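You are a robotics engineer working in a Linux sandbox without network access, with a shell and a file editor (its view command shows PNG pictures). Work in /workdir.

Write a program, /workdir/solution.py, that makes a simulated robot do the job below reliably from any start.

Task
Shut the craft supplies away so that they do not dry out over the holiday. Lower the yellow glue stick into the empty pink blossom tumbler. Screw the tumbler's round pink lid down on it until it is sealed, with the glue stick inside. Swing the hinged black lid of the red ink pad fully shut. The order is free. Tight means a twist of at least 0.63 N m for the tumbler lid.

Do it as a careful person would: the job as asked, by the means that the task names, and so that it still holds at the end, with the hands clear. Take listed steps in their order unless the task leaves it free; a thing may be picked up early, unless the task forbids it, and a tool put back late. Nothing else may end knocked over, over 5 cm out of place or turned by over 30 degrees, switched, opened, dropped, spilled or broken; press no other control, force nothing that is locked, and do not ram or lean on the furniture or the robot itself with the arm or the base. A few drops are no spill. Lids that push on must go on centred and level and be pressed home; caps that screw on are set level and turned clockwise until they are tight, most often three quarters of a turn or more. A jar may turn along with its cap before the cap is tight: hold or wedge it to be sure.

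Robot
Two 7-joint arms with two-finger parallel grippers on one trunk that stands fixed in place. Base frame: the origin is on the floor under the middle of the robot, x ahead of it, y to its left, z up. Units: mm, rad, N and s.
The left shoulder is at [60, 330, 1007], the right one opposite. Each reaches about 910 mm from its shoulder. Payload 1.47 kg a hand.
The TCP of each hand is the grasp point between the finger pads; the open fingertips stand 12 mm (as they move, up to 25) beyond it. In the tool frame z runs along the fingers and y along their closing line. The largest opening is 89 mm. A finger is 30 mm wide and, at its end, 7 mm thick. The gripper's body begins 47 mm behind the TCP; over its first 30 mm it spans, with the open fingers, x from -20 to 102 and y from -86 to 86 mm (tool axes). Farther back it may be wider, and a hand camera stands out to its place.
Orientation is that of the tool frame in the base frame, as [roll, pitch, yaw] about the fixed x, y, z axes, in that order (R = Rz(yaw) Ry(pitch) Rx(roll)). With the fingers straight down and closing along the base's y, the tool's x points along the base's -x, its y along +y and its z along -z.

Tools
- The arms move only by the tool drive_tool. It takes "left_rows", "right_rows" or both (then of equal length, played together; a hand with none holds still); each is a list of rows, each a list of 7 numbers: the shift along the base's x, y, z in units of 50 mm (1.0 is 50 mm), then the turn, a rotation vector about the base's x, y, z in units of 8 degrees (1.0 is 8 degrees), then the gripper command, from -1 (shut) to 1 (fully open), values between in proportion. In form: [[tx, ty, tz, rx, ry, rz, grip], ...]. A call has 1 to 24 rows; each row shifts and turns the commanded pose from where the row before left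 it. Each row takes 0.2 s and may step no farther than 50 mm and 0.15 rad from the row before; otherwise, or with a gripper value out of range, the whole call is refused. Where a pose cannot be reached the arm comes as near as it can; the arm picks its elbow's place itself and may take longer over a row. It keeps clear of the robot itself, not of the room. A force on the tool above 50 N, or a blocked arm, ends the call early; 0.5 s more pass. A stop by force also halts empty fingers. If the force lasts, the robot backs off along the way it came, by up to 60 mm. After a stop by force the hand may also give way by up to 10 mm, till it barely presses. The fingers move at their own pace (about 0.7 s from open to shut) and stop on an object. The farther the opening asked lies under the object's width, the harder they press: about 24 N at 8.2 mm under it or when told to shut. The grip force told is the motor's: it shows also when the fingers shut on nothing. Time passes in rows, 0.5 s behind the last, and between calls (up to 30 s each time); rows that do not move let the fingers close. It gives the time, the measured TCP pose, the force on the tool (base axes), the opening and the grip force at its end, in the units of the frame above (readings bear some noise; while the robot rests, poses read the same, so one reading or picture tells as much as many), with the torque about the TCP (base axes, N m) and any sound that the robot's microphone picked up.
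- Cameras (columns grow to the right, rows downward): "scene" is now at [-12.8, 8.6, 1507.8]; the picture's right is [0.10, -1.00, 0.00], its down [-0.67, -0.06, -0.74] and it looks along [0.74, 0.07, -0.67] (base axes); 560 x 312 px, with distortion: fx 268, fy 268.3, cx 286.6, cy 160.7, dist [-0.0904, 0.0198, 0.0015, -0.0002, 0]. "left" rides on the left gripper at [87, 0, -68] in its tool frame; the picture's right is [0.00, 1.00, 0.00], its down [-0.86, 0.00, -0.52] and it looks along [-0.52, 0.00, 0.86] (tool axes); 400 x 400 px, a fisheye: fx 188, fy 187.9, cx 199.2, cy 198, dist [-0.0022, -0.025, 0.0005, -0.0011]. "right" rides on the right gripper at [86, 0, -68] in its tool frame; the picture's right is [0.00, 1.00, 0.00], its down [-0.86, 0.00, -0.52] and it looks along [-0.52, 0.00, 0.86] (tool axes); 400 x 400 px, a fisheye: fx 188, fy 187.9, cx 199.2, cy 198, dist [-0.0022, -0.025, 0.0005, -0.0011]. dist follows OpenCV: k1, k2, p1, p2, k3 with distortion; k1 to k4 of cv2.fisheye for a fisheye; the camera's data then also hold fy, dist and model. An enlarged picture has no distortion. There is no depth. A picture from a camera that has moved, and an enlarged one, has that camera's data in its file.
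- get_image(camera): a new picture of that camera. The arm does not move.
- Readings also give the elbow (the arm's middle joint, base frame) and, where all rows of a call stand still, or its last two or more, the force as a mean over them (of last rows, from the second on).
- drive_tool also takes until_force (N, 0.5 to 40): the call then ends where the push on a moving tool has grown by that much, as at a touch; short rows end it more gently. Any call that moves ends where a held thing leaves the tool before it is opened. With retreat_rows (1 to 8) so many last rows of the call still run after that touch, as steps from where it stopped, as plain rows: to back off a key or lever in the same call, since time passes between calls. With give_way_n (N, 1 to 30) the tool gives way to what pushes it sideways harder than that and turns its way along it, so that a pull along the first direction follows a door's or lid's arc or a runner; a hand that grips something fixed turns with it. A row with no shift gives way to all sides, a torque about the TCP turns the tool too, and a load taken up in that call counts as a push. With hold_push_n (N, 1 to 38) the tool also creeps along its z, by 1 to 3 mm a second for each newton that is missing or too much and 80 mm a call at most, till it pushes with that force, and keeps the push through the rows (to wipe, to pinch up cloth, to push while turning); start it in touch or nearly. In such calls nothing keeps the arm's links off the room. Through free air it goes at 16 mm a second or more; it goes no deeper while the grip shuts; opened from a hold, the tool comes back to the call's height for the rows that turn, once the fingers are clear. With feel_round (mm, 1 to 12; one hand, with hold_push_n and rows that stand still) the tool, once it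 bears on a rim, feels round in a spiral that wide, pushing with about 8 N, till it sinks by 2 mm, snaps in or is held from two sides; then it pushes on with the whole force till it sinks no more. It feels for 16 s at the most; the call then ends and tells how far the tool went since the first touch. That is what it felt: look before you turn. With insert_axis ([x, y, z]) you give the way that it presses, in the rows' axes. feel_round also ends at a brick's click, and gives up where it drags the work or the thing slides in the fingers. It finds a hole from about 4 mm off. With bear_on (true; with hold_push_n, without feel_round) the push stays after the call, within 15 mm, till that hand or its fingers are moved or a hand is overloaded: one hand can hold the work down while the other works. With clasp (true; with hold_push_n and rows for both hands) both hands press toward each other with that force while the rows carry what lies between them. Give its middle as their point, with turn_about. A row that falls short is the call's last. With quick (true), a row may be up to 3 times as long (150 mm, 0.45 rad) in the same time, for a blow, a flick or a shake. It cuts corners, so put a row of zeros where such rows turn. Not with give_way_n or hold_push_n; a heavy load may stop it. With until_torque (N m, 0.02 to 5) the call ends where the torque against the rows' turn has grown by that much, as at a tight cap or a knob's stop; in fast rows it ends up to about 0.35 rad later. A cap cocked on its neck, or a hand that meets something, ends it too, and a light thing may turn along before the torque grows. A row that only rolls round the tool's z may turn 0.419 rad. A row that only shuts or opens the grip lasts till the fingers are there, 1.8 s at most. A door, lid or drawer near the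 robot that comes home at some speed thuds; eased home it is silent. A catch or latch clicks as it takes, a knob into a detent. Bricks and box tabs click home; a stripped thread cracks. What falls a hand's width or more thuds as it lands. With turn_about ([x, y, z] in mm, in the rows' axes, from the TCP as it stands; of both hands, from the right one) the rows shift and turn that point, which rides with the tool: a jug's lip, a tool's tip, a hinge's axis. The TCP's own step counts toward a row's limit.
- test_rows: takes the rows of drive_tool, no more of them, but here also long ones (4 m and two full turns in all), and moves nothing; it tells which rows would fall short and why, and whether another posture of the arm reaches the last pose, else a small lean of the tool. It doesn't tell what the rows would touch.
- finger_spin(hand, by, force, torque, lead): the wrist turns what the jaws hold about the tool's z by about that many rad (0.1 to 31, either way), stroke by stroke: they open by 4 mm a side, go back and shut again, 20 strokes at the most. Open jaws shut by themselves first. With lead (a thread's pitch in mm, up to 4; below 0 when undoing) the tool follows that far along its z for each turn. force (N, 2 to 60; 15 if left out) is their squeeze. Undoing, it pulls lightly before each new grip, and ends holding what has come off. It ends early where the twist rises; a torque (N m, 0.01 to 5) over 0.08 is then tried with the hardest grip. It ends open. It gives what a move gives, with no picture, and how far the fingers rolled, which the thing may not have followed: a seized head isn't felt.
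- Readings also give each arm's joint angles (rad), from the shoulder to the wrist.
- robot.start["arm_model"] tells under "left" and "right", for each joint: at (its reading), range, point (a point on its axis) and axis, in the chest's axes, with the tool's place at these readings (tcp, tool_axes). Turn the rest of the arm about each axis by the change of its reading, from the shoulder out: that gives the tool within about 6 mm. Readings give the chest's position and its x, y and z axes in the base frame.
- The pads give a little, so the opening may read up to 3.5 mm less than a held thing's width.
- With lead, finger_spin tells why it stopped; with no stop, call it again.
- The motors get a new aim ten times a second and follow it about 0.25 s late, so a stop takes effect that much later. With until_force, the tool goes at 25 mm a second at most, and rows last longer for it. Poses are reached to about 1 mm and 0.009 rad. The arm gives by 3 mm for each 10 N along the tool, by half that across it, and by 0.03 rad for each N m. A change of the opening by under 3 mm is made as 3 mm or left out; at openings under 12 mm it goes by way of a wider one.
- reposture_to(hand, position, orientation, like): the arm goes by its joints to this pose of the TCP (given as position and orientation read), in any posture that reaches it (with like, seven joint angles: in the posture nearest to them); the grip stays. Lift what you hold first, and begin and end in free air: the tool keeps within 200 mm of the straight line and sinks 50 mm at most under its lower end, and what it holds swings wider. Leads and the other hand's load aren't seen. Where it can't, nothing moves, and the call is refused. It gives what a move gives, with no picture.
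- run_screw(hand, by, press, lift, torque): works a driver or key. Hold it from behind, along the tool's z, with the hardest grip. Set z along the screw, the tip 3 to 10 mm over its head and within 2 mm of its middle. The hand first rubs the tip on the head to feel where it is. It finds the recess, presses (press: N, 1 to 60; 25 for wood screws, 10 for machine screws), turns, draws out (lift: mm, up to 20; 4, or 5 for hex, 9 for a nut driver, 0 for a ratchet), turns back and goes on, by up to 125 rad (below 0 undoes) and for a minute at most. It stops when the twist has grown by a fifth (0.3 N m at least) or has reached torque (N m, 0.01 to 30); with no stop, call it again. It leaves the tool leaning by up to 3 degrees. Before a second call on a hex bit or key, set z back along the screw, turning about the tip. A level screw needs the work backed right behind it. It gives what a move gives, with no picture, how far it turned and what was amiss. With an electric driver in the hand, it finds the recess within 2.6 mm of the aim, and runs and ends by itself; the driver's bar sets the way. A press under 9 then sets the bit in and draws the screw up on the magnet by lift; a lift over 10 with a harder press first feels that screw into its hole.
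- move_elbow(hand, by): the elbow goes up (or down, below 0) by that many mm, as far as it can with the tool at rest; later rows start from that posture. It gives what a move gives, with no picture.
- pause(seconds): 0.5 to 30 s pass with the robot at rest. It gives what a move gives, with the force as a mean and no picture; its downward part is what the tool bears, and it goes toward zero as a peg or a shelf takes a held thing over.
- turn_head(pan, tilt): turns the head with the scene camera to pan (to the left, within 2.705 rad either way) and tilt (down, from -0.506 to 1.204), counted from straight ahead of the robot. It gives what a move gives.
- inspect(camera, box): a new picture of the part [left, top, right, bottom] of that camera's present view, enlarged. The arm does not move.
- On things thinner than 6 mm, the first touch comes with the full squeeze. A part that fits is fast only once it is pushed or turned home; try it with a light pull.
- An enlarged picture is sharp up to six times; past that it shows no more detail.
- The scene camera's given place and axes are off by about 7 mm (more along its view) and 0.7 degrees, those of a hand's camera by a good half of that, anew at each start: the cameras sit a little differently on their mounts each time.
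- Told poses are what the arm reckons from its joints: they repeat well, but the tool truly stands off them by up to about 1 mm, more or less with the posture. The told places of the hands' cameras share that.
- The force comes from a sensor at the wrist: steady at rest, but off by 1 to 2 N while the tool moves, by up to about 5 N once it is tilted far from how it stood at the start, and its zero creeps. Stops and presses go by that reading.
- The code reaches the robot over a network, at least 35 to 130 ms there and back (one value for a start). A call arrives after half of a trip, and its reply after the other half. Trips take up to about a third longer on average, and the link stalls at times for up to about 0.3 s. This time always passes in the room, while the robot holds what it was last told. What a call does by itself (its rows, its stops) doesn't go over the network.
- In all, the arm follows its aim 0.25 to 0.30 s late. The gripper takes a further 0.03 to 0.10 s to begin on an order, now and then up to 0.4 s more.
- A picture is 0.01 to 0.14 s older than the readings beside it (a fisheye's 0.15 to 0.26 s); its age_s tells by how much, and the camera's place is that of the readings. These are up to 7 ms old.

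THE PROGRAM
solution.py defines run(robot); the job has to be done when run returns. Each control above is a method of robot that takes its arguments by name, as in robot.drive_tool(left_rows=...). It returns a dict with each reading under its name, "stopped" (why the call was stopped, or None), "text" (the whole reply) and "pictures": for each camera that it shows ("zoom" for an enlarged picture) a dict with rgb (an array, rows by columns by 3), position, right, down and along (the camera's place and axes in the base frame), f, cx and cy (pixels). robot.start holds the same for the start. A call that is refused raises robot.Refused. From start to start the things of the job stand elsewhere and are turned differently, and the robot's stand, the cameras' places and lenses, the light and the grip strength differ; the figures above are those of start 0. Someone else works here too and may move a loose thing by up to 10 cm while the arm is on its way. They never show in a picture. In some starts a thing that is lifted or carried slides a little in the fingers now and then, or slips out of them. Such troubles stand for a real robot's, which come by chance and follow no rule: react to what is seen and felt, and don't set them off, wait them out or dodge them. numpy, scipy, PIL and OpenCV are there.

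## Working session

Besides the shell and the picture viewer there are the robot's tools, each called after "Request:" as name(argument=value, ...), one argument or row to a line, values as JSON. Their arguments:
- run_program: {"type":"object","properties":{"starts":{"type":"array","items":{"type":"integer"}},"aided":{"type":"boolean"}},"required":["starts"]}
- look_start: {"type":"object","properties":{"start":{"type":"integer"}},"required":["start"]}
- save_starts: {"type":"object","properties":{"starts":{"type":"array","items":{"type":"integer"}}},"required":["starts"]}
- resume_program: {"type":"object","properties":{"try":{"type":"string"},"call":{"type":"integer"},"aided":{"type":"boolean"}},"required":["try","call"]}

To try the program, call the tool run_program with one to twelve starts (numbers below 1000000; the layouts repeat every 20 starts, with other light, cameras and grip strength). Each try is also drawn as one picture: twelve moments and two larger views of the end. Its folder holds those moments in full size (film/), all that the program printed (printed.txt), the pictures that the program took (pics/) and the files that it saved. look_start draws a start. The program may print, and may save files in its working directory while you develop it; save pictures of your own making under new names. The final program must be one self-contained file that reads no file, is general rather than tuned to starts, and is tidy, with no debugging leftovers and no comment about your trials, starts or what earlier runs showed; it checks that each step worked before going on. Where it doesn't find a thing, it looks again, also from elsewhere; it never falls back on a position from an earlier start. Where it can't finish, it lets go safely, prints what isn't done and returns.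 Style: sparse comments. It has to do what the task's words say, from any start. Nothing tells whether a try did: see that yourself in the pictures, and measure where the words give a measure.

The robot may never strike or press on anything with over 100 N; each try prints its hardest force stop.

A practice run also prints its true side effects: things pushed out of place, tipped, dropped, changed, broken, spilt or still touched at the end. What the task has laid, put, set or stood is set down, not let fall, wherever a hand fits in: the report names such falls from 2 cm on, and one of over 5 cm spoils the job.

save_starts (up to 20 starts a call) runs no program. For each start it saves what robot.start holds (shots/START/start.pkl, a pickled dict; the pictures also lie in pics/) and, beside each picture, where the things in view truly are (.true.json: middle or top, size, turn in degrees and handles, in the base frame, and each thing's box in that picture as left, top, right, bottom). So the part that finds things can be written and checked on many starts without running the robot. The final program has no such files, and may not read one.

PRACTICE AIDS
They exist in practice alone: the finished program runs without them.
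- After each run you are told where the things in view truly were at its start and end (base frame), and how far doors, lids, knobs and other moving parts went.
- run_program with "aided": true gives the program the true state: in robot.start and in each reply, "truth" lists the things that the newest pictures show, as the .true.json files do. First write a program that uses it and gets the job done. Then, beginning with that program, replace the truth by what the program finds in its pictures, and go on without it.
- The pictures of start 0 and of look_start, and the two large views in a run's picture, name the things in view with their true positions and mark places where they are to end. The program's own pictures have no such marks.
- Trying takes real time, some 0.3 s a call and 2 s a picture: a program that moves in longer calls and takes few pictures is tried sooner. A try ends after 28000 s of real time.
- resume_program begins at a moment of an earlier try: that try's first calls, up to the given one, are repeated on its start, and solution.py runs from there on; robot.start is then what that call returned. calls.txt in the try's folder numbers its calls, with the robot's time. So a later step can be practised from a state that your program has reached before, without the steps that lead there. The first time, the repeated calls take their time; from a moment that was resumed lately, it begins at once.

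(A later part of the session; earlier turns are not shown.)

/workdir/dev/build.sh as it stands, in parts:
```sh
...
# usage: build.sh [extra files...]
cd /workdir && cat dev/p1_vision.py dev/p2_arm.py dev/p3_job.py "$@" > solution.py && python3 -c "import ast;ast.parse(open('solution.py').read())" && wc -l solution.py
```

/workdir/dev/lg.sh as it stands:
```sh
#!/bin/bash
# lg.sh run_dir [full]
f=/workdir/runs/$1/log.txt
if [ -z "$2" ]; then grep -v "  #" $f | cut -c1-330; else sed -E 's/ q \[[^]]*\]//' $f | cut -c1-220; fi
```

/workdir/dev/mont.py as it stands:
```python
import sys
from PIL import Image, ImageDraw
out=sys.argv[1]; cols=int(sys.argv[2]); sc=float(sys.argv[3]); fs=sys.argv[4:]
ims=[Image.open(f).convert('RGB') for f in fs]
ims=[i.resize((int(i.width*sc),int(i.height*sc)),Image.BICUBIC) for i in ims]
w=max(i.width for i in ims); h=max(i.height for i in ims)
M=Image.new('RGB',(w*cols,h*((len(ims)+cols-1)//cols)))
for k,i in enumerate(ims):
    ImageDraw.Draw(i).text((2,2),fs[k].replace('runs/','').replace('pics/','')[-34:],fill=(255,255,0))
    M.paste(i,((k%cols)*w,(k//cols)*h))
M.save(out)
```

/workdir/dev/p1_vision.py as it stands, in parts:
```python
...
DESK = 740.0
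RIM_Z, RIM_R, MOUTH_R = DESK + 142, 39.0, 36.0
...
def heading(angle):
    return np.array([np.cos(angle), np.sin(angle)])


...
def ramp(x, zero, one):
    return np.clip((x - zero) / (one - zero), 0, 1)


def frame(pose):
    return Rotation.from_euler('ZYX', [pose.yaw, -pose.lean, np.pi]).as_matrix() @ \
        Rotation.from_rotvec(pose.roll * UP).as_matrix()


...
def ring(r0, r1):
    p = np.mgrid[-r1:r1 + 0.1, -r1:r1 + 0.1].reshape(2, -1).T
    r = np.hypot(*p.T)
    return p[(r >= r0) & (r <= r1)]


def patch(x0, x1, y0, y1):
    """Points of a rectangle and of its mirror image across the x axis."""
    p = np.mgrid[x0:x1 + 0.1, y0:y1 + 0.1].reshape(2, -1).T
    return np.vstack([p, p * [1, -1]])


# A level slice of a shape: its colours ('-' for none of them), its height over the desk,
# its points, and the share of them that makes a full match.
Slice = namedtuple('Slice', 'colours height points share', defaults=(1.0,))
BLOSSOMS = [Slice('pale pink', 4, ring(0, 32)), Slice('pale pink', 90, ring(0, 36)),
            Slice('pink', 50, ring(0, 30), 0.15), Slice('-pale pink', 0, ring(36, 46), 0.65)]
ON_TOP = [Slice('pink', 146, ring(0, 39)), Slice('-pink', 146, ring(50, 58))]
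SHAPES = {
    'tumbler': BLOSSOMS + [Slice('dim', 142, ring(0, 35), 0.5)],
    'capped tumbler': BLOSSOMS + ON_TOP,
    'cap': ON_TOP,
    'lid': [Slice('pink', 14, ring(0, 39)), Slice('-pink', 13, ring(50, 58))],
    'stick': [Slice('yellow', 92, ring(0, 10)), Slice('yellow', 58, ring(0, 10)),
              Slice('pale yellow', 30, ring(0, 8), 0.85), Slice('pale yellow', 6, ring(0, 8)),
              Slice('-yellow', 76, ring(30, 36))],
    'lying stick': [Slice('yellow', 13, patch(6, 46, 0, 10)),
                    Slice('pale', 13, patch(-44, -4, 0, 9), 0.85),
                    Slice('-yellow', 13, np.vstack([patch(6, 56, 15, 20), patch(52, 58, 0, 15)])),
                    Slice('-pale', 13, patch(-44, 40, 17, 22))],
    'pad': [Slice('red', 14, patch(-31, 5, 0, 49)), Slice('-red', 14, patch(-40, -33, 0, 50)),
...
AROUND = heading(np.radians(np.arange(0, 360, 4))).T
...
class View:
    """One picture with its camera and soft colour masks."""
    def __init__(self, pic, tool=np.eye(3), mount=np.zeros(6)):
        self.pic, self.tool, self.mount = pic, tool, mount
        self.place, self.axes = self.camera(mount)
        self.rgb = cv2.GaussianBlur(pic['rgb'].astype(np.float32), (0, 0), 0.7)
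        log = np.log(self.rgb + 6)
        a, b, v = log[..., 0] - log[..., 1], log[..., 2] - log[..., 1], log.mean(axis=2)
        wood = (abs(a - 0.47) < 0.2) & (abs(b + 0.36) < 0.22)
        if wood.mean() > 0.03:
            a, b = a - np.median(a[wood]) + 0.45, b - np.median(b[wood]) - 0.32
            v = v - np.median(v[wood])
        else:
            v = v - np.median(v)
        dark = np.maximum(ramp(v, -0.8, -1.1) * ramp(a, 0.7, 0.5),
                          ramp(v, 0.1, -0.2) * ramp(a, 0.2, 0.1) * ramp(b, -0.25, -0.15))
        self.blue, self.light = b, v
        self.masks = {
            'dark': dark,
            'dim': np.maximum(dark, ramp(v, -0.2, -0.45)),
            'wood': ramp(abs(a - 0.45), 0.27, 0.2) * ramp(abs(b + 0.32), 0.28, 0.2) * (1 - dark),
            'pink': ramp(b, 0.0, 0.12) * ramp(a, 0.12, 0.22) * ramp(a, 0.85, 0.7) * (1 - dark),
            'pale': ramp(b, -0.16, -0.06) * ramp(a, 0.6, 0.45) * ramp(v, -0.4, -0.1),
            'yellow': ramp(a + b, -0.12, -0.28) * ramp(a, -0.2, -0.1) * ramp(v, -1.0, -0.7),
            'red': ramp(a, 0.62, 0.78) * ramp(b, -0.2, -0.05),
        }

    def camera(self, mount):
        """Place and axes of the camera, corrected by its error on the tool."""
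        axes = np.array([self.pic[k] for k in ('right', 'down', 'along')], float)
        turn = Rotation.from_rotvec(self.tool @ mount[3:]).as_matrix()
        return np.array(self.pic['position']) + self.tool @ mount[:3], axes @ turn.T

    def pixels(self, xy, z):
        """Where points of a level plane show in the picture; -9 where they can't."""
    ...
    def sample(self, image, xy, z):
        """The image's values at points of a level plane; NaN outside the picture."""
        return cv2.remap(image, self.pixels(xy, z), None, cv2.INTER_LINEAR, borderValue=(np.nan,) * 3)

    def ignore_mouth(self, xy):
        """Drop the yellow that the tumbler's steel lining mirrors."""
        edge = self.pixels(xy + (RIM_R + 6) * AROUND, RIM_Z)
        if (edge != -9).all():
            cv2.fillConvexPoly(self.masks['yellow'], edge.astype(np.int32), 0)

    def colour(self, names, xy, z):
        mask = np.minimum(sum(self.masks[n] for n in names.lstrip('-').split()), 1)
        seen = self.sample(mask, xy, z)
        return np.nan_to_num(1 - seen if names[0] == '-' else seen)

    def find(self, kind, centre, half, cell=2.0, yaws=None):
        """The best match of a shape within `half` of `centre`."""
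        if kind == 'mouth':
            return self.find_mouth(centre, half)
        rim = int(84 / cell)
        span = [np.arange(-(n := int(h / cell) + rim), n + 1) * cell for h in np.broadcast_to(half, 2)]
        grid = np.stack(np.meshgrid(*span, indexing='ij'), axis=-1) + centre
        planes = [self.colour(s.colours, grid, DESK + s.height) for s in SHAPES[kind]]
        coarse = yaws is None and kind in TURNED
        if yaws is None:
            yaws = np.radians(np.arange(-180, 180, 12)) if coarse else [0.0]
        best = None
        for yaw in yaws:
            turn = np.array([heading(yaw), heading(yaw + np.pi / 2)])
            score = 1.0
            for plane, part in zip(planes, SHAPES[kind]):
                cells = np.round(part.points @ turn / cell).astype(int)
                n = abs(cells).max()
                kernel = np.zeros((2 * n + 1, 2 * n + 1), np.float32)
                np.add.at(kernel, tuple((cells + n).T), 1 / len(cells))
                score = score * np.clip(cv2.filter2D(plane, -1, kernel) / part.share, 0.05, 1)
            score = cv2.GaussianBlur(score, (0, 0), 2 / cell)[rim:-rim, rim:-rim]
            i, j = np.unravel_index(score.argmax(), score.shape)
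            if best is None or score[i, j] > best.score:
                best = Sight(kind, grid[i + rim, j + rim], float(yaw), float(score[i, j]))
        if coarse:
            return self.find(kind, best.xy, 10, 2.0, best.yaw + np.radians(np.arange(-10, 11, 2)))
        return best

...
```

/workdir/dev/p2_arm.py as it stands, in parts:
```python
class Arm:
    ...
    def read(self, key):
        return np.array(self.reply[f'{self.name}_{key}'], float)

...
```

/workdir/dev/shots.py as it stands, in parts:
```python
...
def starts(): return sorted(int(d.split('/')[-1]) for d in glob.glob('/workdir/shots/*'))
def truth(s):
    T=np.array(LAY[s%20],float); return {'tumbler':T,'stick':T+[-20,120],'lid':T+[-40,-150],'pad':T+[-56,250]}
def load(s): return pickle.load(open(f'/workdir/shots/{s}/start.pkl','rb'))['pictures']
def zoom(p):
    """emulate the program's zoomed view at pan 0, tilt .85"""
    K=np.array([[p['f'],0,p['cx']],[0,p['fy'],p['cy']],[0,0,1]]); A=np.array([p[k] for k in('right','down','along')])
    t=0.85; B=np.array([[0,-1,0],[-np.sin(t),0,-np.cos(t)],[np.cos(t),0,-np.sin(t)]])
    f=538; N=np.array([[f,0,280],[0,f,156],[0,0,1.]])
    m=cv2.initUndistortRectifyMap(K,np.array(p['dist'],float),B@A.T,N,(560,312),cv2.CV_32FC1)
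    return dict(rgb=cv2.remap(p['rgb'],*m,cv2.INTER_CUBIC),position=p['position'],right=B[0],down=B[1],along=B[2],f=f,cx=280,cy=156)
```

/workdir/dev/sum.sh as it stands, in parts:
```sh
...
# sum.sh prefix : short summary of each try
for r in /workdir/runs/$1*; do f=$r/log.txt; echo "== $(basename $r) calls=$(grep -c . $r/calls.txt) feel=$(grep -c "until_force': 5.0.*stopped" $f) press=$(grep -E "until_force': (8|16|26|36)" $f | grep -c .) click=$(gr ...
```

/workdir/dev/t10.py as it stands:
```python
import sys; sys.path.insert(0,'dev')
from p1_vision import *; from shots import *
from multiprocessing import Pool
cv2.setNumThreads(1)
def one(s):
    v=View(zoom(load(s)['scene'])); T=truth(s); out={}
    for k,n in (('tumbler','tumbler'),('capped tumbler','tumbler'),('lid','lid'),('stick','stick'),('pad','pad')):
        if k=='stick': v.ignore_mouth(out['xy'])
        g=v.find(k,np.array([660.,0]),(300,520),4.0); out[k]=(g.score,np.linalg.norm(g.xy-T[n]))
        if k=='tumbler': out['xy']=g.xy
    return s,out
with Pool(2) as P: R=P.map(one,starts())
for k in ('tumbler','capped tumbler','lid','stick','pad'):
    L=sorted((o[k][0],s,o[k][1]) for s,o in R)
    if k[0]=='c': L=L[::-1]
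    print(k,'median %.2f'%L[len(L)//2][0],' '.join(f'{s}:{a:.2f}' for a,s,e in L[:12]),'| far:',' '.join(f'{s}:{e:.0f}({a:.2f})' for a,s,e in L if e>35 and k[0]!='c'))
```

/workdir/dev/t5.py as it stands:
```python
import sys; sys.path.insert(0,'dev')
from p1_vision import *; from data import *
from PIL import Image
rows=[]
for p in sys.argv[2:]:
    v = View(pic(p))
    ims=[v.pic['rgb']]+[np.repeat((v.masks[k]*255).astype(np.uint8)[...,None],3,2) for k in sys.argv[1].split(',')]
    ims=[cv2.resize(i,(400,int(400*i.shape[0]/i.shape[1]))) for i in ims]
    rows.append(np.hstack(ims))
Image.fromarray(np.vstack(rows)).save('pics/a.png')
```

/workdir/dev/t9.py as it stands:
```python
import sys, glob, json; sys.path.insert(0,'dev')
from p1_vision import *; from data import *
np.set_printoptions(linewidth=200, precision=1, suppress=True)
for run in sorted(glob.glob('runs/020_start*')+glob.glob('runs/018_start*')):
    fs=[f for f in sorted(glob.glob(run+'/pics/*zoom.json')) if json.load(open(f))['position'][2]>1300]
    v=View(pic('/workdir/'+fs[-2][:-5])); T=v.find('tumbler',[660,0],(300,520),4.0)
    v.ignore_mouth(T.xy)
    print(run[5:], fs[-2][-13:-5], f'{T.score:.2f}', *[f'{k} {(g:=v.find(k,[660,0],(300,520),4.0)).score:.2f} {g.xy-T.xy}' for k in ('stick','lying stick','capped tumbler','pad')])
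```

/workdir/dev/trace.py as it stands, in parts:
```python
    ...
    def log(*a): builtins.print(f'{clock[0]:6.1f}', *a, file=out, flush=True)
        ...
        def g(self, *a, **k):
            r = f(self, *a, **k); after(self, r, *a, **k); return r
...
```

View /workdir/pics/a.png

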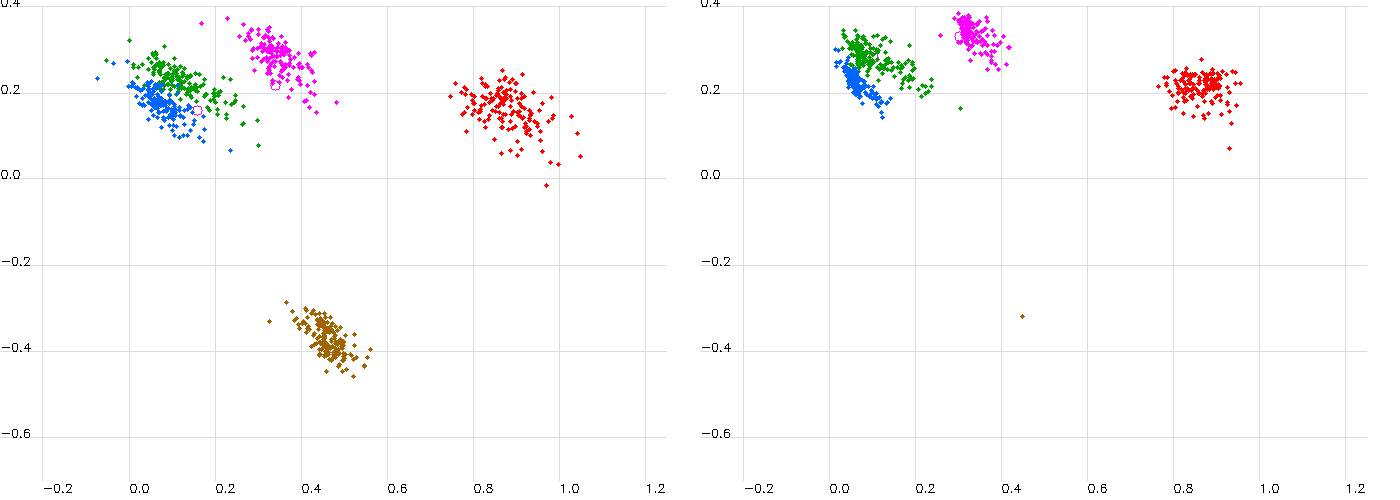

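```bash
cd /workdir; for s in 17 19 3 16; do echo == $s; dev/lg.sh 021_start$s | grep -E "PRINT|DROP|place|grasp stick|entry|lying stick.*s=" | sed -E 's/survey (tumbler [^s]*)s=[^|]*\| (lying stick [^|]*|None )\|.*(truestick.*)/\1 \2 \3/' | cut -c1-150 | awk '{k=$0; sub(/^ *[0-9.]+ /,"",k); if(!(k in seen)){print; seen[k]=1}}' | head -40; done
```

```text
== 17
  32.8 place tumbler [635.  -5.]
  80.9 grasp stick left [672. 118. 839.] yaw -0.03 lean 0.00
  88.4 entry left [634.8  -4.9 997.3] yaw -0.53 lean 0.03
  88.4 DROP at row 1 of 9
  90.8 PRINT stow_stick: dropped on purpose
 116.5 place stick [ 735. -275.]
 120.9 look right high lying stick [688.  34.] s=0.81 yaw=-80 err=[ 2. -5.]
 120.9 PRINT stow_stick: no hand can get at the stick
 151.9 look right high lying stick [688.  34.] s=0.82 yaw=-80 err=[ 2. -5.]
 184.6 look right high lying stick [688.  34.] s=0.79 yaw=-78 err=[ 2. -5.]
 211.7 place stick [ 740. -270.]
 216.0 look right high lying stick [688.  34.] s=0.80 yaw=-80 err=[ 2. -5.]
 247.5 look right high lying stick [688.  36.] s=0.80 yaw=-78 err=[ 2. -3.]
 280.7 look right high lying stick [690.  34.] s=0.81 yaw=-80 err=[ 4. -5.]
 310.4 look right high lying stick [688.  36.] s=0.82 yaw=-80 err=[ 2. -3.]
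 339.0 look right high lying stick [688.  34.] s=0.83 yaw=-78 err=[ 2. -5.]
 427.4 PRINT False
== 19
  57.9 grasp stick left [618. 126. 839.] yaw -0.35 lean 0.00
  65.6 entry left [639.2  -1.1 997.8] yaw -0.52 lean 0.03
  65.6 DROP at row 4 of 8
  68.8 PRINT stow_stick: dropped on purpose
  99.6 PRINT stow_stick: no hand can get at the stick
 440.9 PRINT False
== 3
  11.6 PRINT shut_pad: the pad is not where it was seen
  61.4 grasp stick left [618.  72. 839.] yaw -0.43 lean 0.00
  69.7 entry left [636.7 -47.5 997.6] yaw -0.58 lean 0.13
  69.7 DROP at row 2 of 8
  72.7 PRINT stow_stick: dropped on purpose
  76.4 tumbler [632. -48.]  lying stick [706.  84.] s=0.42 yaw=-8 err=[ 5. -1.]  truestick [[701.0, 85.0, 753.0], 90]
  90.4 look left high lying stick [706.  84.] s=0.64 yaw=-8 err=[ 5. -1.]
  92.9 look left close lying stick [708.  82.] s=0.64 yaw=-6 err=[ 7. -3.]
  92.9 grasp stick left [666.9  87.8 769.3] yaw -0.14 lean 0.96
 101.7 entry left [639.  -49.9 993.2] yaw 1.52 lean -0.30
 101.7 DROP at row 1 of 27
 112.9 tumbler [632. -48.]  lying stick [704.  78.] s=0.51 yaw=-8 err=[ 6. -3.]  truestick [[698.0, 81.0, 753.0], 90]
 127.8 look left high lying stick [704.  80.] s=0.68 yaw=-6 err=[ 6. -1.]
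 130.5 look left close lying stick [706.  80.] s=0.71 yaw=-6 err=[ 8. -1.]
 130.5 grasp stick left [664.8  84.3 769.3] yaw -0.10 lean 0.96
 137.7 entry left [639.5 -50.3 993.1] yaw 1.52 lean -0.30
 137.7 DROP at row 2 of 27
 151.4 tumbler [632. -48.]  lying stick [706.  82.] s=0.45 yaw=-10 err=[ 5. -1.]  truestick [[701.0, 83.0, 753.0], 90]
 165.7 look left high lying stick [708.  84.] s=0.65 yaw=-8 err=[7. 1.]
 169.9 look left close lying stick [708.  82.] s=0.68 yaw=-8 err=[ 7. -1.]
 177.7 entry left [639.6 -49.6 993.4] yaw 1.52 lean -0.30
 189.0 tumbler [632. -48.]  lying stick [704.  76.] s=0.53 yaw=-6 err=[ 7. -2.]  truestick [[697.0, 78.0, 753.0], 90]
 203.8 look left high lying stick [702.  78.] s=0.70 yaw=-6 err=[5. 0.]
 206.3 look left close lying stick [704.  76.] s=0.62 yaw=-4 err=[ 7. -2.]
 206.3 grasp stick left [662.8  80.3 769.3] yaw -0.10 lean 0.96
 213.7 entry left [639.5 -49.9 993.9] yaw 1.52 lean -0.30
 215.2 PRINT stow_stick: stopped in row 5 (left hand): the held thing left the tool
 221.6 tumbler [632. -48.]  lying stick [668.  96.] s=0.76 yaw=-6 err=[11. -1.]  truestick [[657.0, 97.0, 753.0], 90]
 237.6 look left high lying stick [668.  96.] s=0.85 yaw=-4 err=[11. -1.]
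 240.2 look left close lying stick [666.  96.] s=0.86 yaw=-4 err=[ 9. -1.]
 240.2 grasp stick left [624.6  98.9 769.3] yaw -0.07 lean 0.96
 248.1 entry left [639.6 -50.2 991.7] yaw 1.52 lean -0.30
 250.0 PRINT stow_stick: stopped in row 7 (left hand): the held thing left the tool
 254.7 tumbler [632. -48.]  lying stick [658.  96.] s=0.78 yaw=-2 err=[12. -1.]  truestick [[646.0, 97.0, 753.0], 90]
 268.3 look left high lying stick [656.  96.] s=0.84 yaw=-4 err=[10. -1.]
 270.7 look left close lying stick [656.  96.] s=0.85 yaw=-2 err=[10. -1.]
 270.7 grasp stick left [614.6  98.9 769.3] yaw -0.07 lean 0.96
 278.1 entry left [639.6 -50.1 992.1] yaw 1.52 lean -0.30
 310.4 PRINT True
== 16
  54.3 PRINT stow_stick: the stick is not where it was seen
  69.3 grasp stick right [620.  18. 839.] yaw 0.86 lean 0.00
  76.8 entry right [640.1 -99.8 997.1] yaw 0.38 lean 0.00
  76.8 DROP at row 3 of 9
  79.3 PRINT stow_stick: dropped on purpose
  82.6 tumbler [ 632. -104.]  lying stick [496.  70.] s=0.85 yaw=172 err=[-17.  -2.]  truestick [[513.0, 72.0, 753.0], 90]
  94.6 look right high lying stick [510.  74.] s=0.85 yaw=170 err=[-3.  2.]
  97.9 look right close lying stick [510.  72.] s=0.93 yaw=168 err=[-3.  0.]
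  97.9 grasp stick right [469.2  79.2 769.3] yaw -0.17 lean 0.96
 105.3 entry right [ 639.9 -100.3  993.7] yaw 1.28 lean -0.30
 105.3 DROP at row 1 of 26
 115.8 tumbler [ 632. -104.]  lying stick [484.  68.] s=0.86 yaw=-186 err=[-18.  -4.]  truestick [[502.0, 72.0, 753.0], 90]
 125.0 look right high lying stick [498.  74.] s=0.86 yaw=174 err=[-4.  2.]
 127.6 look right close lying stick [498.  72.] s=0.93 yaw=174 err=[-4.  0.]
 127.6 grasp stick right [456.8  76.3 769.3] yaw -0.10 lean 0.96
 135.3 entry right [ 640.  -100.6  993.2] yaw 1.28 lean -0.30
 135.3 DROP at row 5 of 25
 173.2 PRINT stow_stick: the stick is nowhere to be seen
 365.2 PRINT False
```

```bash
cd /workdir; grep -n "inspect\|get_image" runs/021_start10/calls.txt | sed -n 18,32p; ls runs/021_start10/pics/*.png | sed -n 22,36p
```

```text
64:64 93.8 s get_image
66:66 95.4 s inspect
68:68 99.6 s get_image
70:70 102.1 s inspect
80:80 120.7 s inspect
83:83 125.5 s get_image
86:86 128.0 s inspect
88:88 130.1 s get_image
90:90 132.4 s inspect
94:94 138.0 s inspect
97:97 142.7 s get_image
100:100 145.1 s inspect
102:102 147.2 s get_image
105:105 150.4 s inspect
109:109 155.8 s inspect
runs/021_start10/pics/082_zoom.png
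runs/021_start10/pics/084_right.png
runs/021_start10/pics/087_zoom.png
runs/021_start10/pics/099_zoom.png
runs/021_start10/pics/103_right.png
runs/021_start10/pics/106_zoom.png
runs/021_start10/pics/108_right.png
runs/021_start10/pics/111_zoom.png
runs/021_start10/pics/115_zoom.png
runs/021_start10/pics/119_right.png
runs/021_start10/pics/122_zoom.png
runs/021_start10/pics/124_right.png
runs/021_start10/pics/128_zoom.png
runs/021_start10/pics/132_zoom.png
runs/021_start10/pics/136_right.png
```

```bash
cd /workdir; dev/lg.sh 021_start3 full | awk '$1>206 && $1<216' ; dev/lg.sh 021_start3 full | awk '$1>240 && $1<251'; dev/lg.sh 021_start19 | grep survey | tail -1; python3 dev/t5.py yellow,pale 021_start10/pics/108_right 021_start10/pics/111_zoom 021_start10/pics/128_zoom; python3 dev/mont.py pics/b.png 2 1.0 $(ls runs/021_start19/pics/*zoom.png | tail -1) $(ls runs/021_start17/pics/*zoom.png | tail -1)
```

```text
 206.3   #124 l driv 8  [607.4, 87.5, 806.5] [3.14, -0.96, -0.1] F [-1.9, 0.1, 1.2] Tz 0.04 w 46.4 0.1 
 206.3 look left close lying stick [704.  76.] s=0.62 yaw=-4 err=[ 7. -2.]
 206.3 grasp stick left [662.8  80.3 769.3] yaw -0.10 lean 0.96
 207.5   #126 l driv 2  [625.5, 84.6, 795.4] [3.14, -0.96, -0.1] F [-2.0, 0.4, 1.3] Tz 0.0 w 46.4 0.0 
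 208.5   #127 l driv 2  [625.5, 84.7, 795.6] [3.14, -0.96, -0.1] F [-1.8, 0.5, 1.1] Tz -0.01 w 46.4 0.1 
 212.5   #128 l driv 15 {'until_force': 5.0} [661.6, 80.2, 769.9] [-3.14, -0.96, -0.1] F [-2.0, 0.1, 1.1] Tz 0.02 w 46.4 0.0 
 213.7   #129 l driv 1  [661.6, 80.2, 770.1] [-3.14, -0.96, -0.1] F [-2.1, 0.1, 1.2] Tz 0.0 w 25.3 28.2 
 213.7 entry left [639.5 -49.9 993.9] yaw 1.52 lean -0.30
 215.2   #130 l driv 24  [662.3, 80.7, 951.7] [3.14, -0.96, -0.1] F [-2.0, 0.0, 1.3] Tz 0.03 w 0.0 20.2 heard: thud stopped in row 5 (left hand): the held thing left the tool; the commanded pose is now the measured one
 215.2 PRINT stow_stick: stopped in row 5 (left hand): the held thing left the tool
 240.2   #146 l driv 8  [573.9, 102.6, 805.7] [-3.14, -0.96, -0.07] F [-1.9, 0.3, 1.3] Tz 0.0 w 46.1 0.0 
 240.2 look left close lying stick [666.  96.] s=0.86 yaw=-4 err=[ 9. -1.]
 240.2 grasp stick left [624.6  98.9 769.3] yaw -0.07 lean 0.96
 241.4   #148 l driv 2  [587.8, 102.0, 794.7] [-3.14, -0.96, -0.07] F [-2.0, 0.2, 1.5] Tz 0.0 w 46.1 0.0 
 242.4   #149 l driv 2  [587.7, 102.1, 794.7] [-3.14, -0.96, -0.07] F [-1.9, 0.2, 1.5] Tz 0.01 w 46.1 0.0 
 246.4   #150 l driv 15 {'until_force': 5.0} [625.8, 99.8, 769.6] [-3.14, -0.96, -0.07] F [-2.2, 0.1, 1.2] Tz 0.03 w 46.1 0.1 
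 248.1   #151 l driv 1  [625.7, 99.8, 769.5] [-3.14, -0.96, -0.07] F [-2.4, 0.2, 1.2] Tz 0.03 w 25.3 27.8 
 248.1 entry left [639.6 -50.2 991.7] yaw 1.52 lean -0.30
 250.0   #152 l driv 24  [626.1, 97.8, 992.0] [-3.14, -0.94, -0.05] F [-2.1, 0.0, 1.1] Tz 0.04 w 0.0 20.7 heard: thud stopped in row 7 (left hand): the held thing left the tool; the commanded pose is now the measured one
 250.0 PRINT stow_stick: stopped in row 7 (left hand): the held thing left the tool
 445.4 survey tumbler [632.  -4.] s=0.77 err=[-8. -4.] | None | lid [ 600. -152.] s=0.92 err=[ 0. -2.] | shut pad [584. 244.] s=0.98 yaw=0 err=[-2. -6.] skew [0. 0.] padlid -0.0 truelid [[600.0, -150.0, 751.0], 0] truestick [[721.0, 174.0, 753.0], 90]
```

View /workdir/pics/a.png

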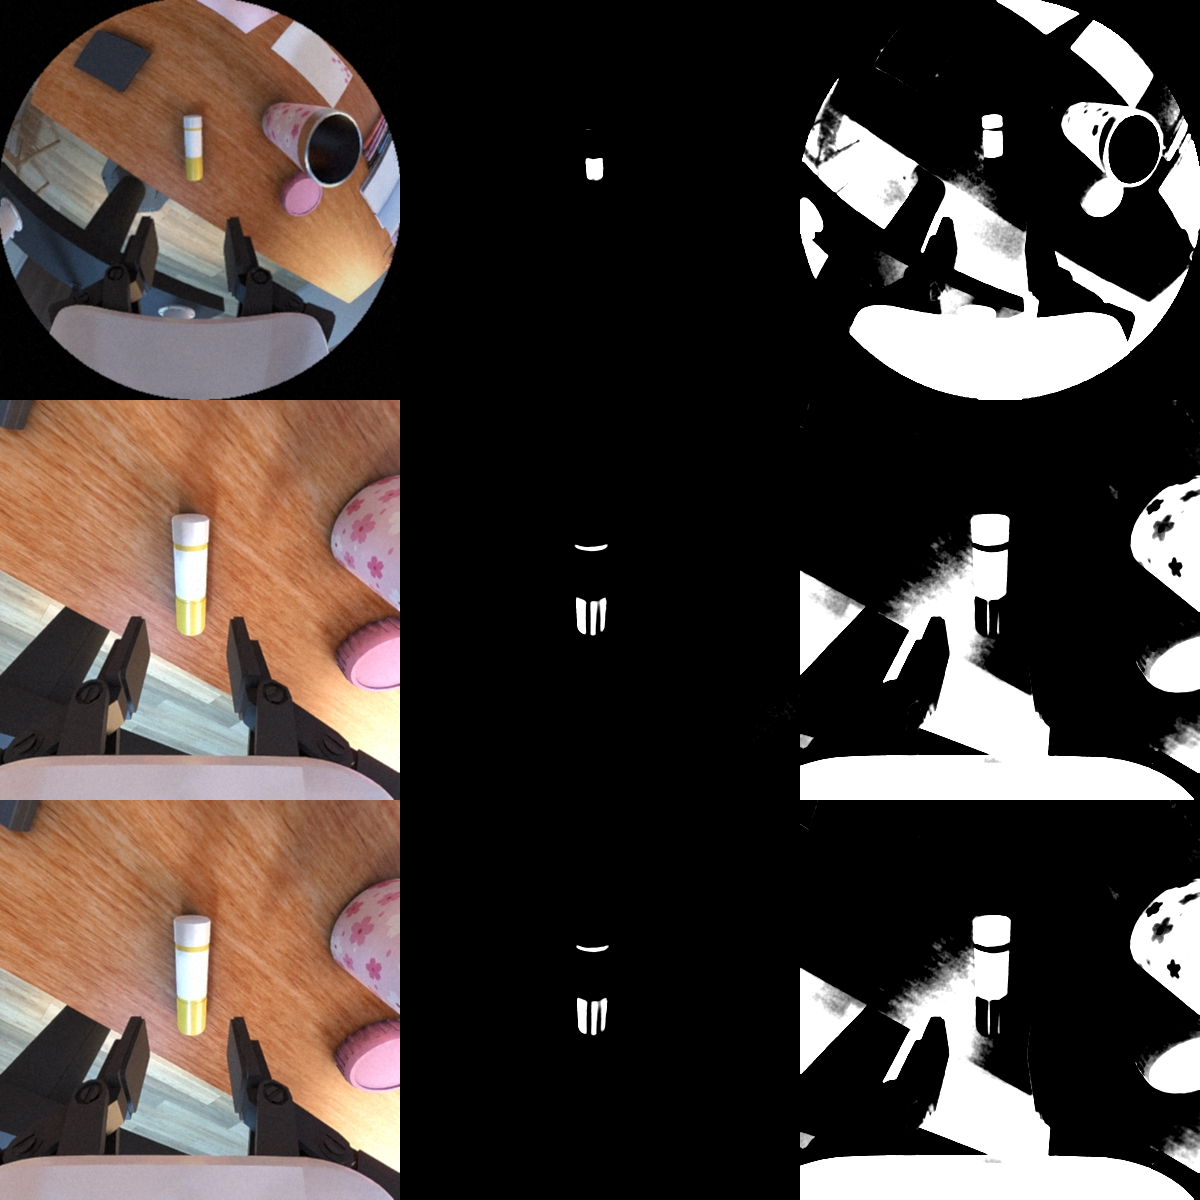

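View /workdir/pics/b.png

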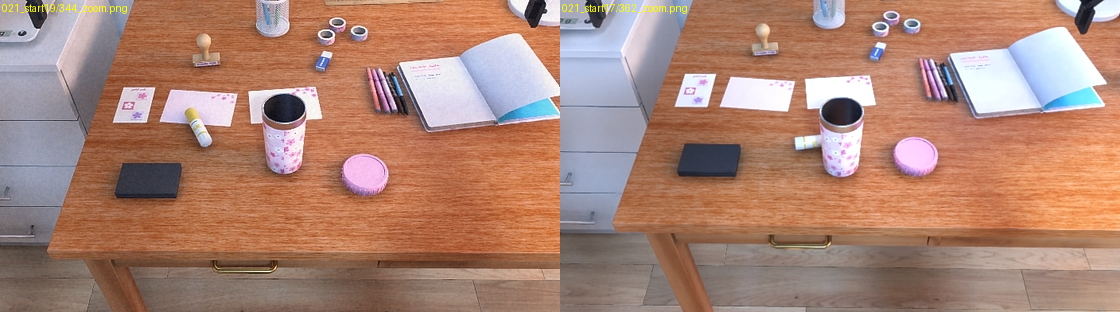

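```bash
cd /workdir; cat > dev/t13.py <<'E'
import sys; sys.path.insert(0,'dev')
from p1_vision import *; from shots import *; from data import pic
np.set_printoptions(linewidth=200, precision=2, suppress=True)
out={'right':[], 'left':[]}
for s in starts():
    P=load(s); T=truth(s)
    for h in out:
        v=View(P[h]); w=v.masks['wood']>.9; 
        c=v.sample(v.rgb,(T['lid']+ring(0,20))[None],DESK+22)[0]
        lid=np.nanmedian(c,0) if np.isfinite(c).all() and h=='right' else np.zeros(3)
        out[h].append((s,*np.median(v.rgb[w],0),*lid))
for h,d in out.items():
    d=np.array(d); print(h,'wood R pct',np.percentile(d[:,1],[0,5,50,95,100]),'lid seen',(d[:,4]>0).sum()); print(d[np.argsort(-d[:,5 if h=='right' else 1])][:4])
v=View(pic('021_start15/pics/024_zoom')); print(np.median(v.sample(v.rgb,(np.array([696,-160])+ring(0,20))[None],DESK+22)[0],0))
v=View(pic('021_start10/pics/111_zoom')); print(v.rgb[230,178:206:2].astype(int).tolist(), v.rgb.shape)
E
python3 dev/t13.py 2>&1 | grep -v Warn
```

```text
right wood R pct [ 91.49 110.25 134.88 177.84 208.02] lid seen 160
[[1057.    188.62  122.04   77.06  254.62  206.16  254.69]
 [1036.    191.73  119.29   78.93  254.35  202.86  254.41]
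 [1003.    187.03  115.44   72.37  254.72  196.85  250.37]
 [1109.    208.02  114.98   73.13  254.03  196.72  245.67]]
left wood R pct [ 87.05 108.09 133.87 162.1  187.03] lid seen 0
[[1127.    187.03  123.78   76.43    0.      0.      0.  ]
 [1052.    184.51  125.     90.11    0.      0.      0.  ]
 [1050.    175.81  115.76   81.03    0.      0.      0.  ]
 [1056.    172.16  112.06   75.15    0.      0.      0.  ]]
[254.6  226.07 254.63]
[[194, 168, 116], [203, 200, 113], [206, 211, 113], [215, 218, 132], [240, 242, 196], [254, 254, 232], [254, 245, 181], [253, 239, 136], [254, 249, 153], [254, 253, 212], [254, 254, 231], [254, 245, 180], [242, 208, 125], [205, 149, 101]] (400, 400, 3)
```

```bash
cd /workdir; python3 - <<'E'
def sub(f,pairs):
    s=open(f).read()
    for a,b in pairs:
        assert s.count(a)==1,(f,a,s.count(a))
        s=s.replace(a,b)
    open(f,'w').write(s)
sub('dev/p1_vision.py',[
("""# its points, and the share of them that makes a full match.
Slice = namedtuple('Slice', 'colours height points share', defaults=(1.0,))""",
"""# its points, the share of them that makes a full match, and what no match at all counts.
Slice = namedtuple('Slice', 'colours height points share floor', defaults=(1.0, 0.05))"""),
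("""ON_TOP = [Slice('pink', 146, ring(0, 39)), Slice('-pink', 146, ring(50, 58))]""",
"""ON_TOP = [Slice('pink', 146, ring(0, 26)), Slice('pink', 146, ring(26, 39)), Slice('-pink', 146, ring(50, 58))]"""),
("""    'tumbler': BLOSSOMS + [Slice('dim', 142, ring(0, 35), 0.5)],""",
"""    'tumbler': BLOSSOMS + [Slice('dim', 142, ring(0, 35), 0.4, 0.3)],"""),
("""    'lid': [Slice('pink', 14, ring(0, 39)), Slice('-pink', 13, ring(50, 58))],
    'stick': [Slice('yellow', 92, ring(0, 10)), Slice('yellow', 58, ring(0, 10)),""",
"""    'lid': [Slice('pink', 14, ring(0, 26)), Slice('pink', 14, ring(26, 39)), Slice('-pink', 13, ring(50, 58))],
    'stick': [Slice('yellow', 92, ring(0, 10)), Slice('yellow', 58, ring(0, 10)),"""),
("""    'lying stick': [Slice('yellow', 13, patch(6, 46, 0, 10)),
                    Slice('pale', 13, patch(-44, -4, 0, 9), 0.85),
""","""    'lying stick': [Slice('yellow', 13, patch(6, 46, 0, 10)),
                    Slice('pale', 13, patch(-44, -4, 0, 9), 0.85),
                    Slice('yellow', 20, patch(-38, -26, 0, 8), 0.15, 0.85),
"""),
("""Slice('-pale', 13, patch(-44, 40, 17, 22))],""","""Slice('-pale', 13, patch(-44, 0, 17, 22), 1.0, 0.7)],"""),
("""        self.blue, self.light = b, v
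""","""        # Where red is overexposed, pink shows only by its lack of green.
        rosy = np.maximum(ramp(a, 0.12, 0.22), ramp(self.rgb[..., 0], 244, 252) * ramp(self.rgb[..., 1], 246, 236))
        self.blue, self.light = b, v
"""),
("""ramp(b, 0.0, 0.12) * ramp(a, 0.12, 0.22) * ramp""","""ramp(b, 0.0, 0.12) * rosy * ramp"""),
("""    def ignore_mouth(self, xy):
        \"\"\"Drop the yellow that the tumbler's steel lining mirrors.\"\"\"
        edge = self.pixels(xy + (RIM_R + 6) * AROUND, RIM_Z)
        if (edge != -9).all():
            cv2.fillConvexPoly(self.masks['yellow'], edge.astype(np.int32), 0)
""","""    def ignore_tumbler(self, xy):
        \"\"\"Drop the tumbler's own pink, and the yellow that its steel lining mirrors.\"\"\"
        rim = self.pixels(xy + (RIM_R + 6) * AROUND, RIM_Z).astype(np.int32)
        body = np.vstack([rim, self.pixels(xy + RIM_R * AROUND, DESK + 30).astype(np.int32)])
        if (body != -9).all():
            cv2.fillConvexPoly(self.masks['yellow'], rim, 0)
            cv2.fillConvexPoly(self.masks['pink'], cv2.convexHull(body), 0)
"""),
("/ part.share, 0.05, 1)","/ part.share, part.floor, 1)"),
("""def frame(pose):""","""def off_way(point, start, end):
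    \"\"\"Distance of a point from the straight way between start and end.\"\"\"
    way = end - start
    share = np.clip(((point - start) * way).sum(axis=-1) / ((way ** 2).sum(axis=-1) + 1), 0, 1)
    return np.linalg.norm(point - start - share[..., None] * way, axis=-1)


def frame(pose):"""),
])
E
sed -i 's/ignore_mouth/ignore_tumbler/' dev/t9.py; sed -i "s/if k=='stick': v.ignore_mouth/if k=='lid': v.ignore_tumbler/" dev/t10.py
cat > dev/t14.py <<'E'
import sys, glob, json, re; sys.path.insert(0,'dev')
from p1_vision import *; from data import *
np.set_printoptions(linewidth=200, precision=1, suppress=True)
# profile along a lying stick
v=View(pic('021_start10/pics/111_zoom')); g=v.find('lying stick',[534,-48],60); print(g)
xs=np.arange(-56,57,2.); 
for z in (13,22): print(z,''.join('Y' if y>.5 else 'p' if p>.5 else '.' for y,p in zip(*(v.colour(k,(g.xy+xs[:,None]*heading(g.yaw)+5*heading(g.yaw+1.57))[None],DESK+z)[0] for k in('yellow','pale')))))
for n,c in (('021_start10/pics/108_right',[541,-44]),('021_start10/pics/128_zoom',[541,-44]),('021_start19/pics/344_zoom',[721,174]),('021_start17/pics/362_zoom',[686,39]),('021_start15/pics/024_zoom',[720,120])):
    v=View(pic(n)); print(n,[f'{k} {(g:=v.find(k,np.array(c,float),110)).score:.2f} {g.xy-c} {np.degrees(g.yaw):.0f}' for k in ('stick','lying stick')])
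print([f'{k} {(g:=v.find(k,np.array([660.,0]),(300,520),4.)).score:.2f} {g.xy}' for k in ('tumbler','capped tumbler','lid')])
E
python3 dev/t14.py; python3 dev/t10.py; python3 dev/t9.py
```

```text
Sight(kind='lying stick', xy=array([536., -40.]), yaw=-2.443460952792061, score=0.39396774768829346)
13 .pppppppppppYYpppppppppppppppppppppYYYYYYY...............
22 pppppppppp.Y.pppppppppppppppppppYYYYYYYY.................
021_start10/pics/108_right ['stick 0.63 [-4.  2.] 0', 'lying stick 0.66 [-6.  2.] -140']
021_start10/pics/128_zoom ['stick 0.03 [10. 14.] 0', 'lying stick 0.39 [-6.  4.] -140']
021_start19/pics/344_zoom ['stick 0.03 [-10.  -4.] 0', 'lying stick 0.42 [10. -2.] 26']
021_start17/pics/362_zoom ['stick 0.00 [-70. -42.] 0', 'lying stick 0.04 [ 66. -90.] -34']
021_start15/pics/024_zoom ['stick 0.84 [  6. -14.] 0', 'lying stick 0.58 [48. -8.] 8']
['tumbler 0.94 [736. -16.]', 'capped tumbler 0.18 [732. -16.]', 'lid 0.84 [ 696. -164.]']
tumbler median 0.87 1115:0.40 1000:0.56 1084:0.59 1052:0.63 1008:0.67 1011:0.75 1126:0.75 1121:0.78 14:0.78 1074:0.79 10:0.81 1062:0.81 | far: 
capped tumbler median 0.03 1103:0.23 1062:0.23 1024:0.22 1028:0.21 1022:0.21 1019:0.19 1052:0.17 1064:0.17 15:0.17 1048:0.16 1088:0.16 1013:0.16 | far: 
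lid median 0.82 1000:0.09 1031:0.17 1115:0.19 1032:0.24 1111:0.26 1021:0.26 1001:0.44 1112:0.49 1092:0.53 1100:0.59 1081:0.62 1020:0.66 | far: 1000:427(0.09) 1031:215(0.17) 1021:36(0.26) 1112:44(0.49) 16:36(0.73)
stick median 0.77 1060:0.29 1:0.33 1021:0.33 1011:0.36 1020:0.37 1041:0.44 1071:0.45 0:0.47 1052:0.47 1088:0.51 1132:0.51 1051:0.52 | far: 1106:37(0.81) 1017:41(0.86)
pad median 0.78 1121:0.17 1057:0.23 1080:0.28 1104:0.31 1061:0.33 8:0.34 1001:0.37 1:0.37 13:0.42 1101:0.44 1040:0.45 1100:0.46 | far: 1061:43(0.33) 1040:37(0.45) 1017:36(0.82)
018_start1 121_zoom 0.86 stick 0.00 [-276.  -60.] lying stick 0.04 [ 282. -250.] capped tumbler 0.01 [  16. -140.] pad 0.05 [ 86. 234.]
018_start14 077_zoom 0.71 stick 0.00 [-64. 412.] lying stick 0.04 [290. 198.] capped tumbler 0.02 [-120. -124.] pad 0.05 [-40. 254.]
018_start18 108_zoom 0.76 stick 0.00 [-164.  516.] lying stick 0.04 [332. 212.] capped tumbler 0.01 [ -68. -100.] pad 0.05 [  8. 270.]
018_start2 097_zoom 0.84 stick 0.00 [-116.  408.] lying stick 0.04 [130. -52.] capped tumbler 0.01 [ -28. -124.] pad 0.05 [ 50. 258.]
020_start11 125_zoom 0.90 stick 0.00 [-308. -156.] lying stick 0.04 [136. -66.] capped tumbler 0.01 [-16. -92.] pad 0.05 [ 58. 288.]
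020_start12 142_zoom 0.83 stick 0.00 [-252.  200.] lying stick 0.04 [ 258. -230.] capped tumbler 0.01 [  -8. -120.] pad 0.05 [ 72. 258.]
020_start13 098_zoom 0.89 stick 0.00 [-296.  128.] lying stick 0.04 [132. -60.] capped tumbler 0.01 [ -56. -108.] pad 0.05 [ 16. 272.]
020_start4 084_zoom 0.87 stick 0.00 [-304.  356.] lying stick 0.04 [ 176. -224.] capped tumbler 0.01 [ -88. -112.] pad 0.05 [ -8. 264.]
020_start6 162_zoom 0.77 stick 0.01 [-184.   56.] lying stick 0.05 [-140.   82.] capped tumbler 0.01 [ -24. -132.] pad 0.05 [ 50. 238.]
020_start7 073_zoom 0.86 stick 0.00 [-328.  232.] lying stick 0.04 [272. -86.] capped tumbler 0.01 [-128. -108.] pad 0.05 [-54. 264.]
020_start8 143_zoom 0.84 stick 0.00 [-184.   88.] lying stick 0.04 [350. -40.] capped tumbler 0.01 [ -20. -104.] pad 0.05 [ 50. 280.]
020_start9 071_zoom 0.78 stick 0.00 [-268.  168.] lying stick 0.04 [168. -64.] capped tumbler 0.01 [-128. -124.] pad 0.05 [-44. 254.]
```

```bash
cd /workdir; cat > dev/t15.py <<'E'
import sys, glob, json, re; sys.path.insert(0,'dev')
from p1_vision import *; from data import *
from multiprocessing import Pool
cv2.setNumThreads(1)
np.set_printoptions(linewidth=200, precision=1, suppress=True)
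# replay all hand looks at sticks / lids of the traced runs
jobs=[]
for run in sorted(glob.glob('runs/01[6-9]_*')+glob.glob('runs/02*')):
    try: L=open(run+'/log.txt').read().split('\n')
    except: continue
    js={f:json.load(open(f)) for f in sorted(glob.glob(run+'/pics/*.json')) if 'true' not in f}
    last=None
    for l in L:
        m=re.search(r'#(\d+) ([lr]) driv.*?\[([-\d., ]+)\]',l)
        if m: last=(int(m[1]),m[2],np.array(eval(m[3])))
        m=re.search(r'look (\w+) (\w+) (stick|lying stick|lid) \[([^\]]*)\].*err=\[([^\]]*)\]',l)
        if m and last:
            xy=np.array(m[4].split(),float); err=np.array(m[5].split(),float)
            c=[f for f,d in js.items() if int(f.split('/')[-1][:3])>=last[0] and 95<np.linalg.norm(np.array(d['position'])-last[2])<125 and (('zoom' in f)==(m[2]=='close'))]
            if c and int(c[0].split('/')[-1][:3])<last[0]+40: jobs.append((c[0],m[2],m[3],xy-err))
def one(j):
    f,how,kind,t=j; v=View(pic('/workdir/'+f[:-5]))
    return j,{k:v.find(k,t,60) for k in (('lid',) if kind=='lid' else ('stick','lying stick'))}
with Pool(2) as P: R=P.map(one,jobs)
for kind in ('lid','stick','lying stick'):
  for how in ('high','close'):
    r=[(j,o) for j,o in R if j[2]==kind and j[1]==how]
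    if not r: continue
    s=np.array([o[kind].score for j,o in r]); e=np.array([np.linalg.norm(o[kind].xy-j[3]) for j,o in r])
    print(kind,how,len(r),'score min/med %.2f %.2f'%(s.min(),np.median(s)),'err med/max %.1f %.1f'%(np.median(e),e.max()),end=' ')
    if kind!='lid':
        q=sorted(((min(x.score for k,x in o.items() if k!=kind)/o[kind].score,j[0][5:-5]) for j,o in r),reverse=True); print('rival',[f'{a:.2f} {b}' for a,b in q[:3]],end='')
    print()
E
python3 dev/t15.py
```

```text
lid high 14 score min/med 0.98 1.00 err med/max 4.2 6.3 
lid close 15 score min/med 0.85 0.97 err med/max 4.0 8.9 
stick high 30 score min/med 0.58 0.83 err med/max 4.2 8.2 rival ['1.03 021_start19/pics/316_right', '1.02 021_start19/pics/240_right', '1.01 021_start19/pics/134_right']
stick close 20 score min/med 0.00 0.84 err med/max 2.8 84.9 rival ['2700.15 018_start1/pics/090_zoom', '0.53 021_start19/pics/048_zoom', '0.52 018_start14/pics/050_zoom']
lying stick high 31 score min/med 0.64 0.67 err med/max 5.7 52.0 rival ['1.17 020_start8/pics/114_left', '1.11 021_start3/pics/174_left', '1.07 021_start10/pics/084_right']
lying stick close 11 score min/med 0.39 0.77 err med/max 6.3 50.2 rival ['0.15 020_start8/pics/117_zoom', '0.12 021_start3/pics/177_zoom', '0.11 021_start3/pics/152_zoom']
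```

```bash
cd /workdir; cat > dev/t16.py <<'E'
import sys, glob, json, re; sys.path.insert(0,'dev')
from p1_vision import *; from data import *; from shots import *
from multiprocessing import Pool
cv2.setNumThreads(1)
jobs=[]
for run in sorted(glob.glob('runs/01[2-9]_*')+glob.glob('runs/02*')):
    try: L=[l for l in open(run+'/log.txt') if ' survey ' in l]
    except: continue
    fs=[f for f in sorted(glob.glob(run+'/pics/*zoom.json')) if (d:=json.load(open(f)))['position'][2]>1300 and abs(d['along'][1])<.1 and d['along'][2]<-.7]
    if len(fs)!=len(L): continue
    seen=set()
    for f,l in zip(fs,L):
        m=re.search(r'truestick (.*)',l)
        if not m: continue
        c,t=eval(m[1])
        if c and (tuple(c),t) not in seen and c[2]>745 and 'None | lid' not in l and 'capped' not in l: seen.add((tuple(c),t)); jobs.append((f,np.array(c[:2]),t))
def one(j):
    v=View(pic('/workdir/'+j[0][:-5])) if isinstance(j[0],str) else View(zoom(load(j[0])['scene']))
    return j,[v.find(k,j[1],90,4.0).score for k in ('stick','lying stick')]
with Pool(2) as P: R=P.map(one,jobs); S=P.map(one,[(s,truth(s)['stick'],0) for s in starts()[20:]])
f=lambda r:' '.join(f'{a:.2f}/{b:.2f}' for j,(a,b) in r)
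print('standing',len(r:=sorted([x for x in R if x[0][2]<20],key=lambda x:x[1][0]/x[1][1])),f(r[:8]))
print('lying',len(r:=sorted([x for x in R if x[0][2]>60],key=lambda x:-x[1][0]/x[1][1])),f(r[:8]), 'min', min(x[1][1] for x in r))
print('emulated',f(sorted(S,key=lambda x:x[1][0]/x[1][1])[:14]))
E
python3 dev/t16.py
```

```text
standing 28 0.71/0.62 0.80/0.68 0.80/0.68 0.80/0.68 0.75/0.62 0.77/0.62 0.74/0.60 0.82/0.66
lying 12 0.13/0.65 0.11/0.64 0.07/0.56 0.05/0.57 0.05/0.56 0.04/0.55 0.04/0.72 0.03/0.71 min 0.5539047718048096
emulated 0.30/0.69 0.36/0.69 0.33/0.61 0.37/0.59 0.44/0.66 0.45/0.60 0.47/0.64 0.50/0.65 0.59/0.71 0.54/0.65 0.56/0.66 0.55/0.65 0.60/0.70 0.55/0.64
```

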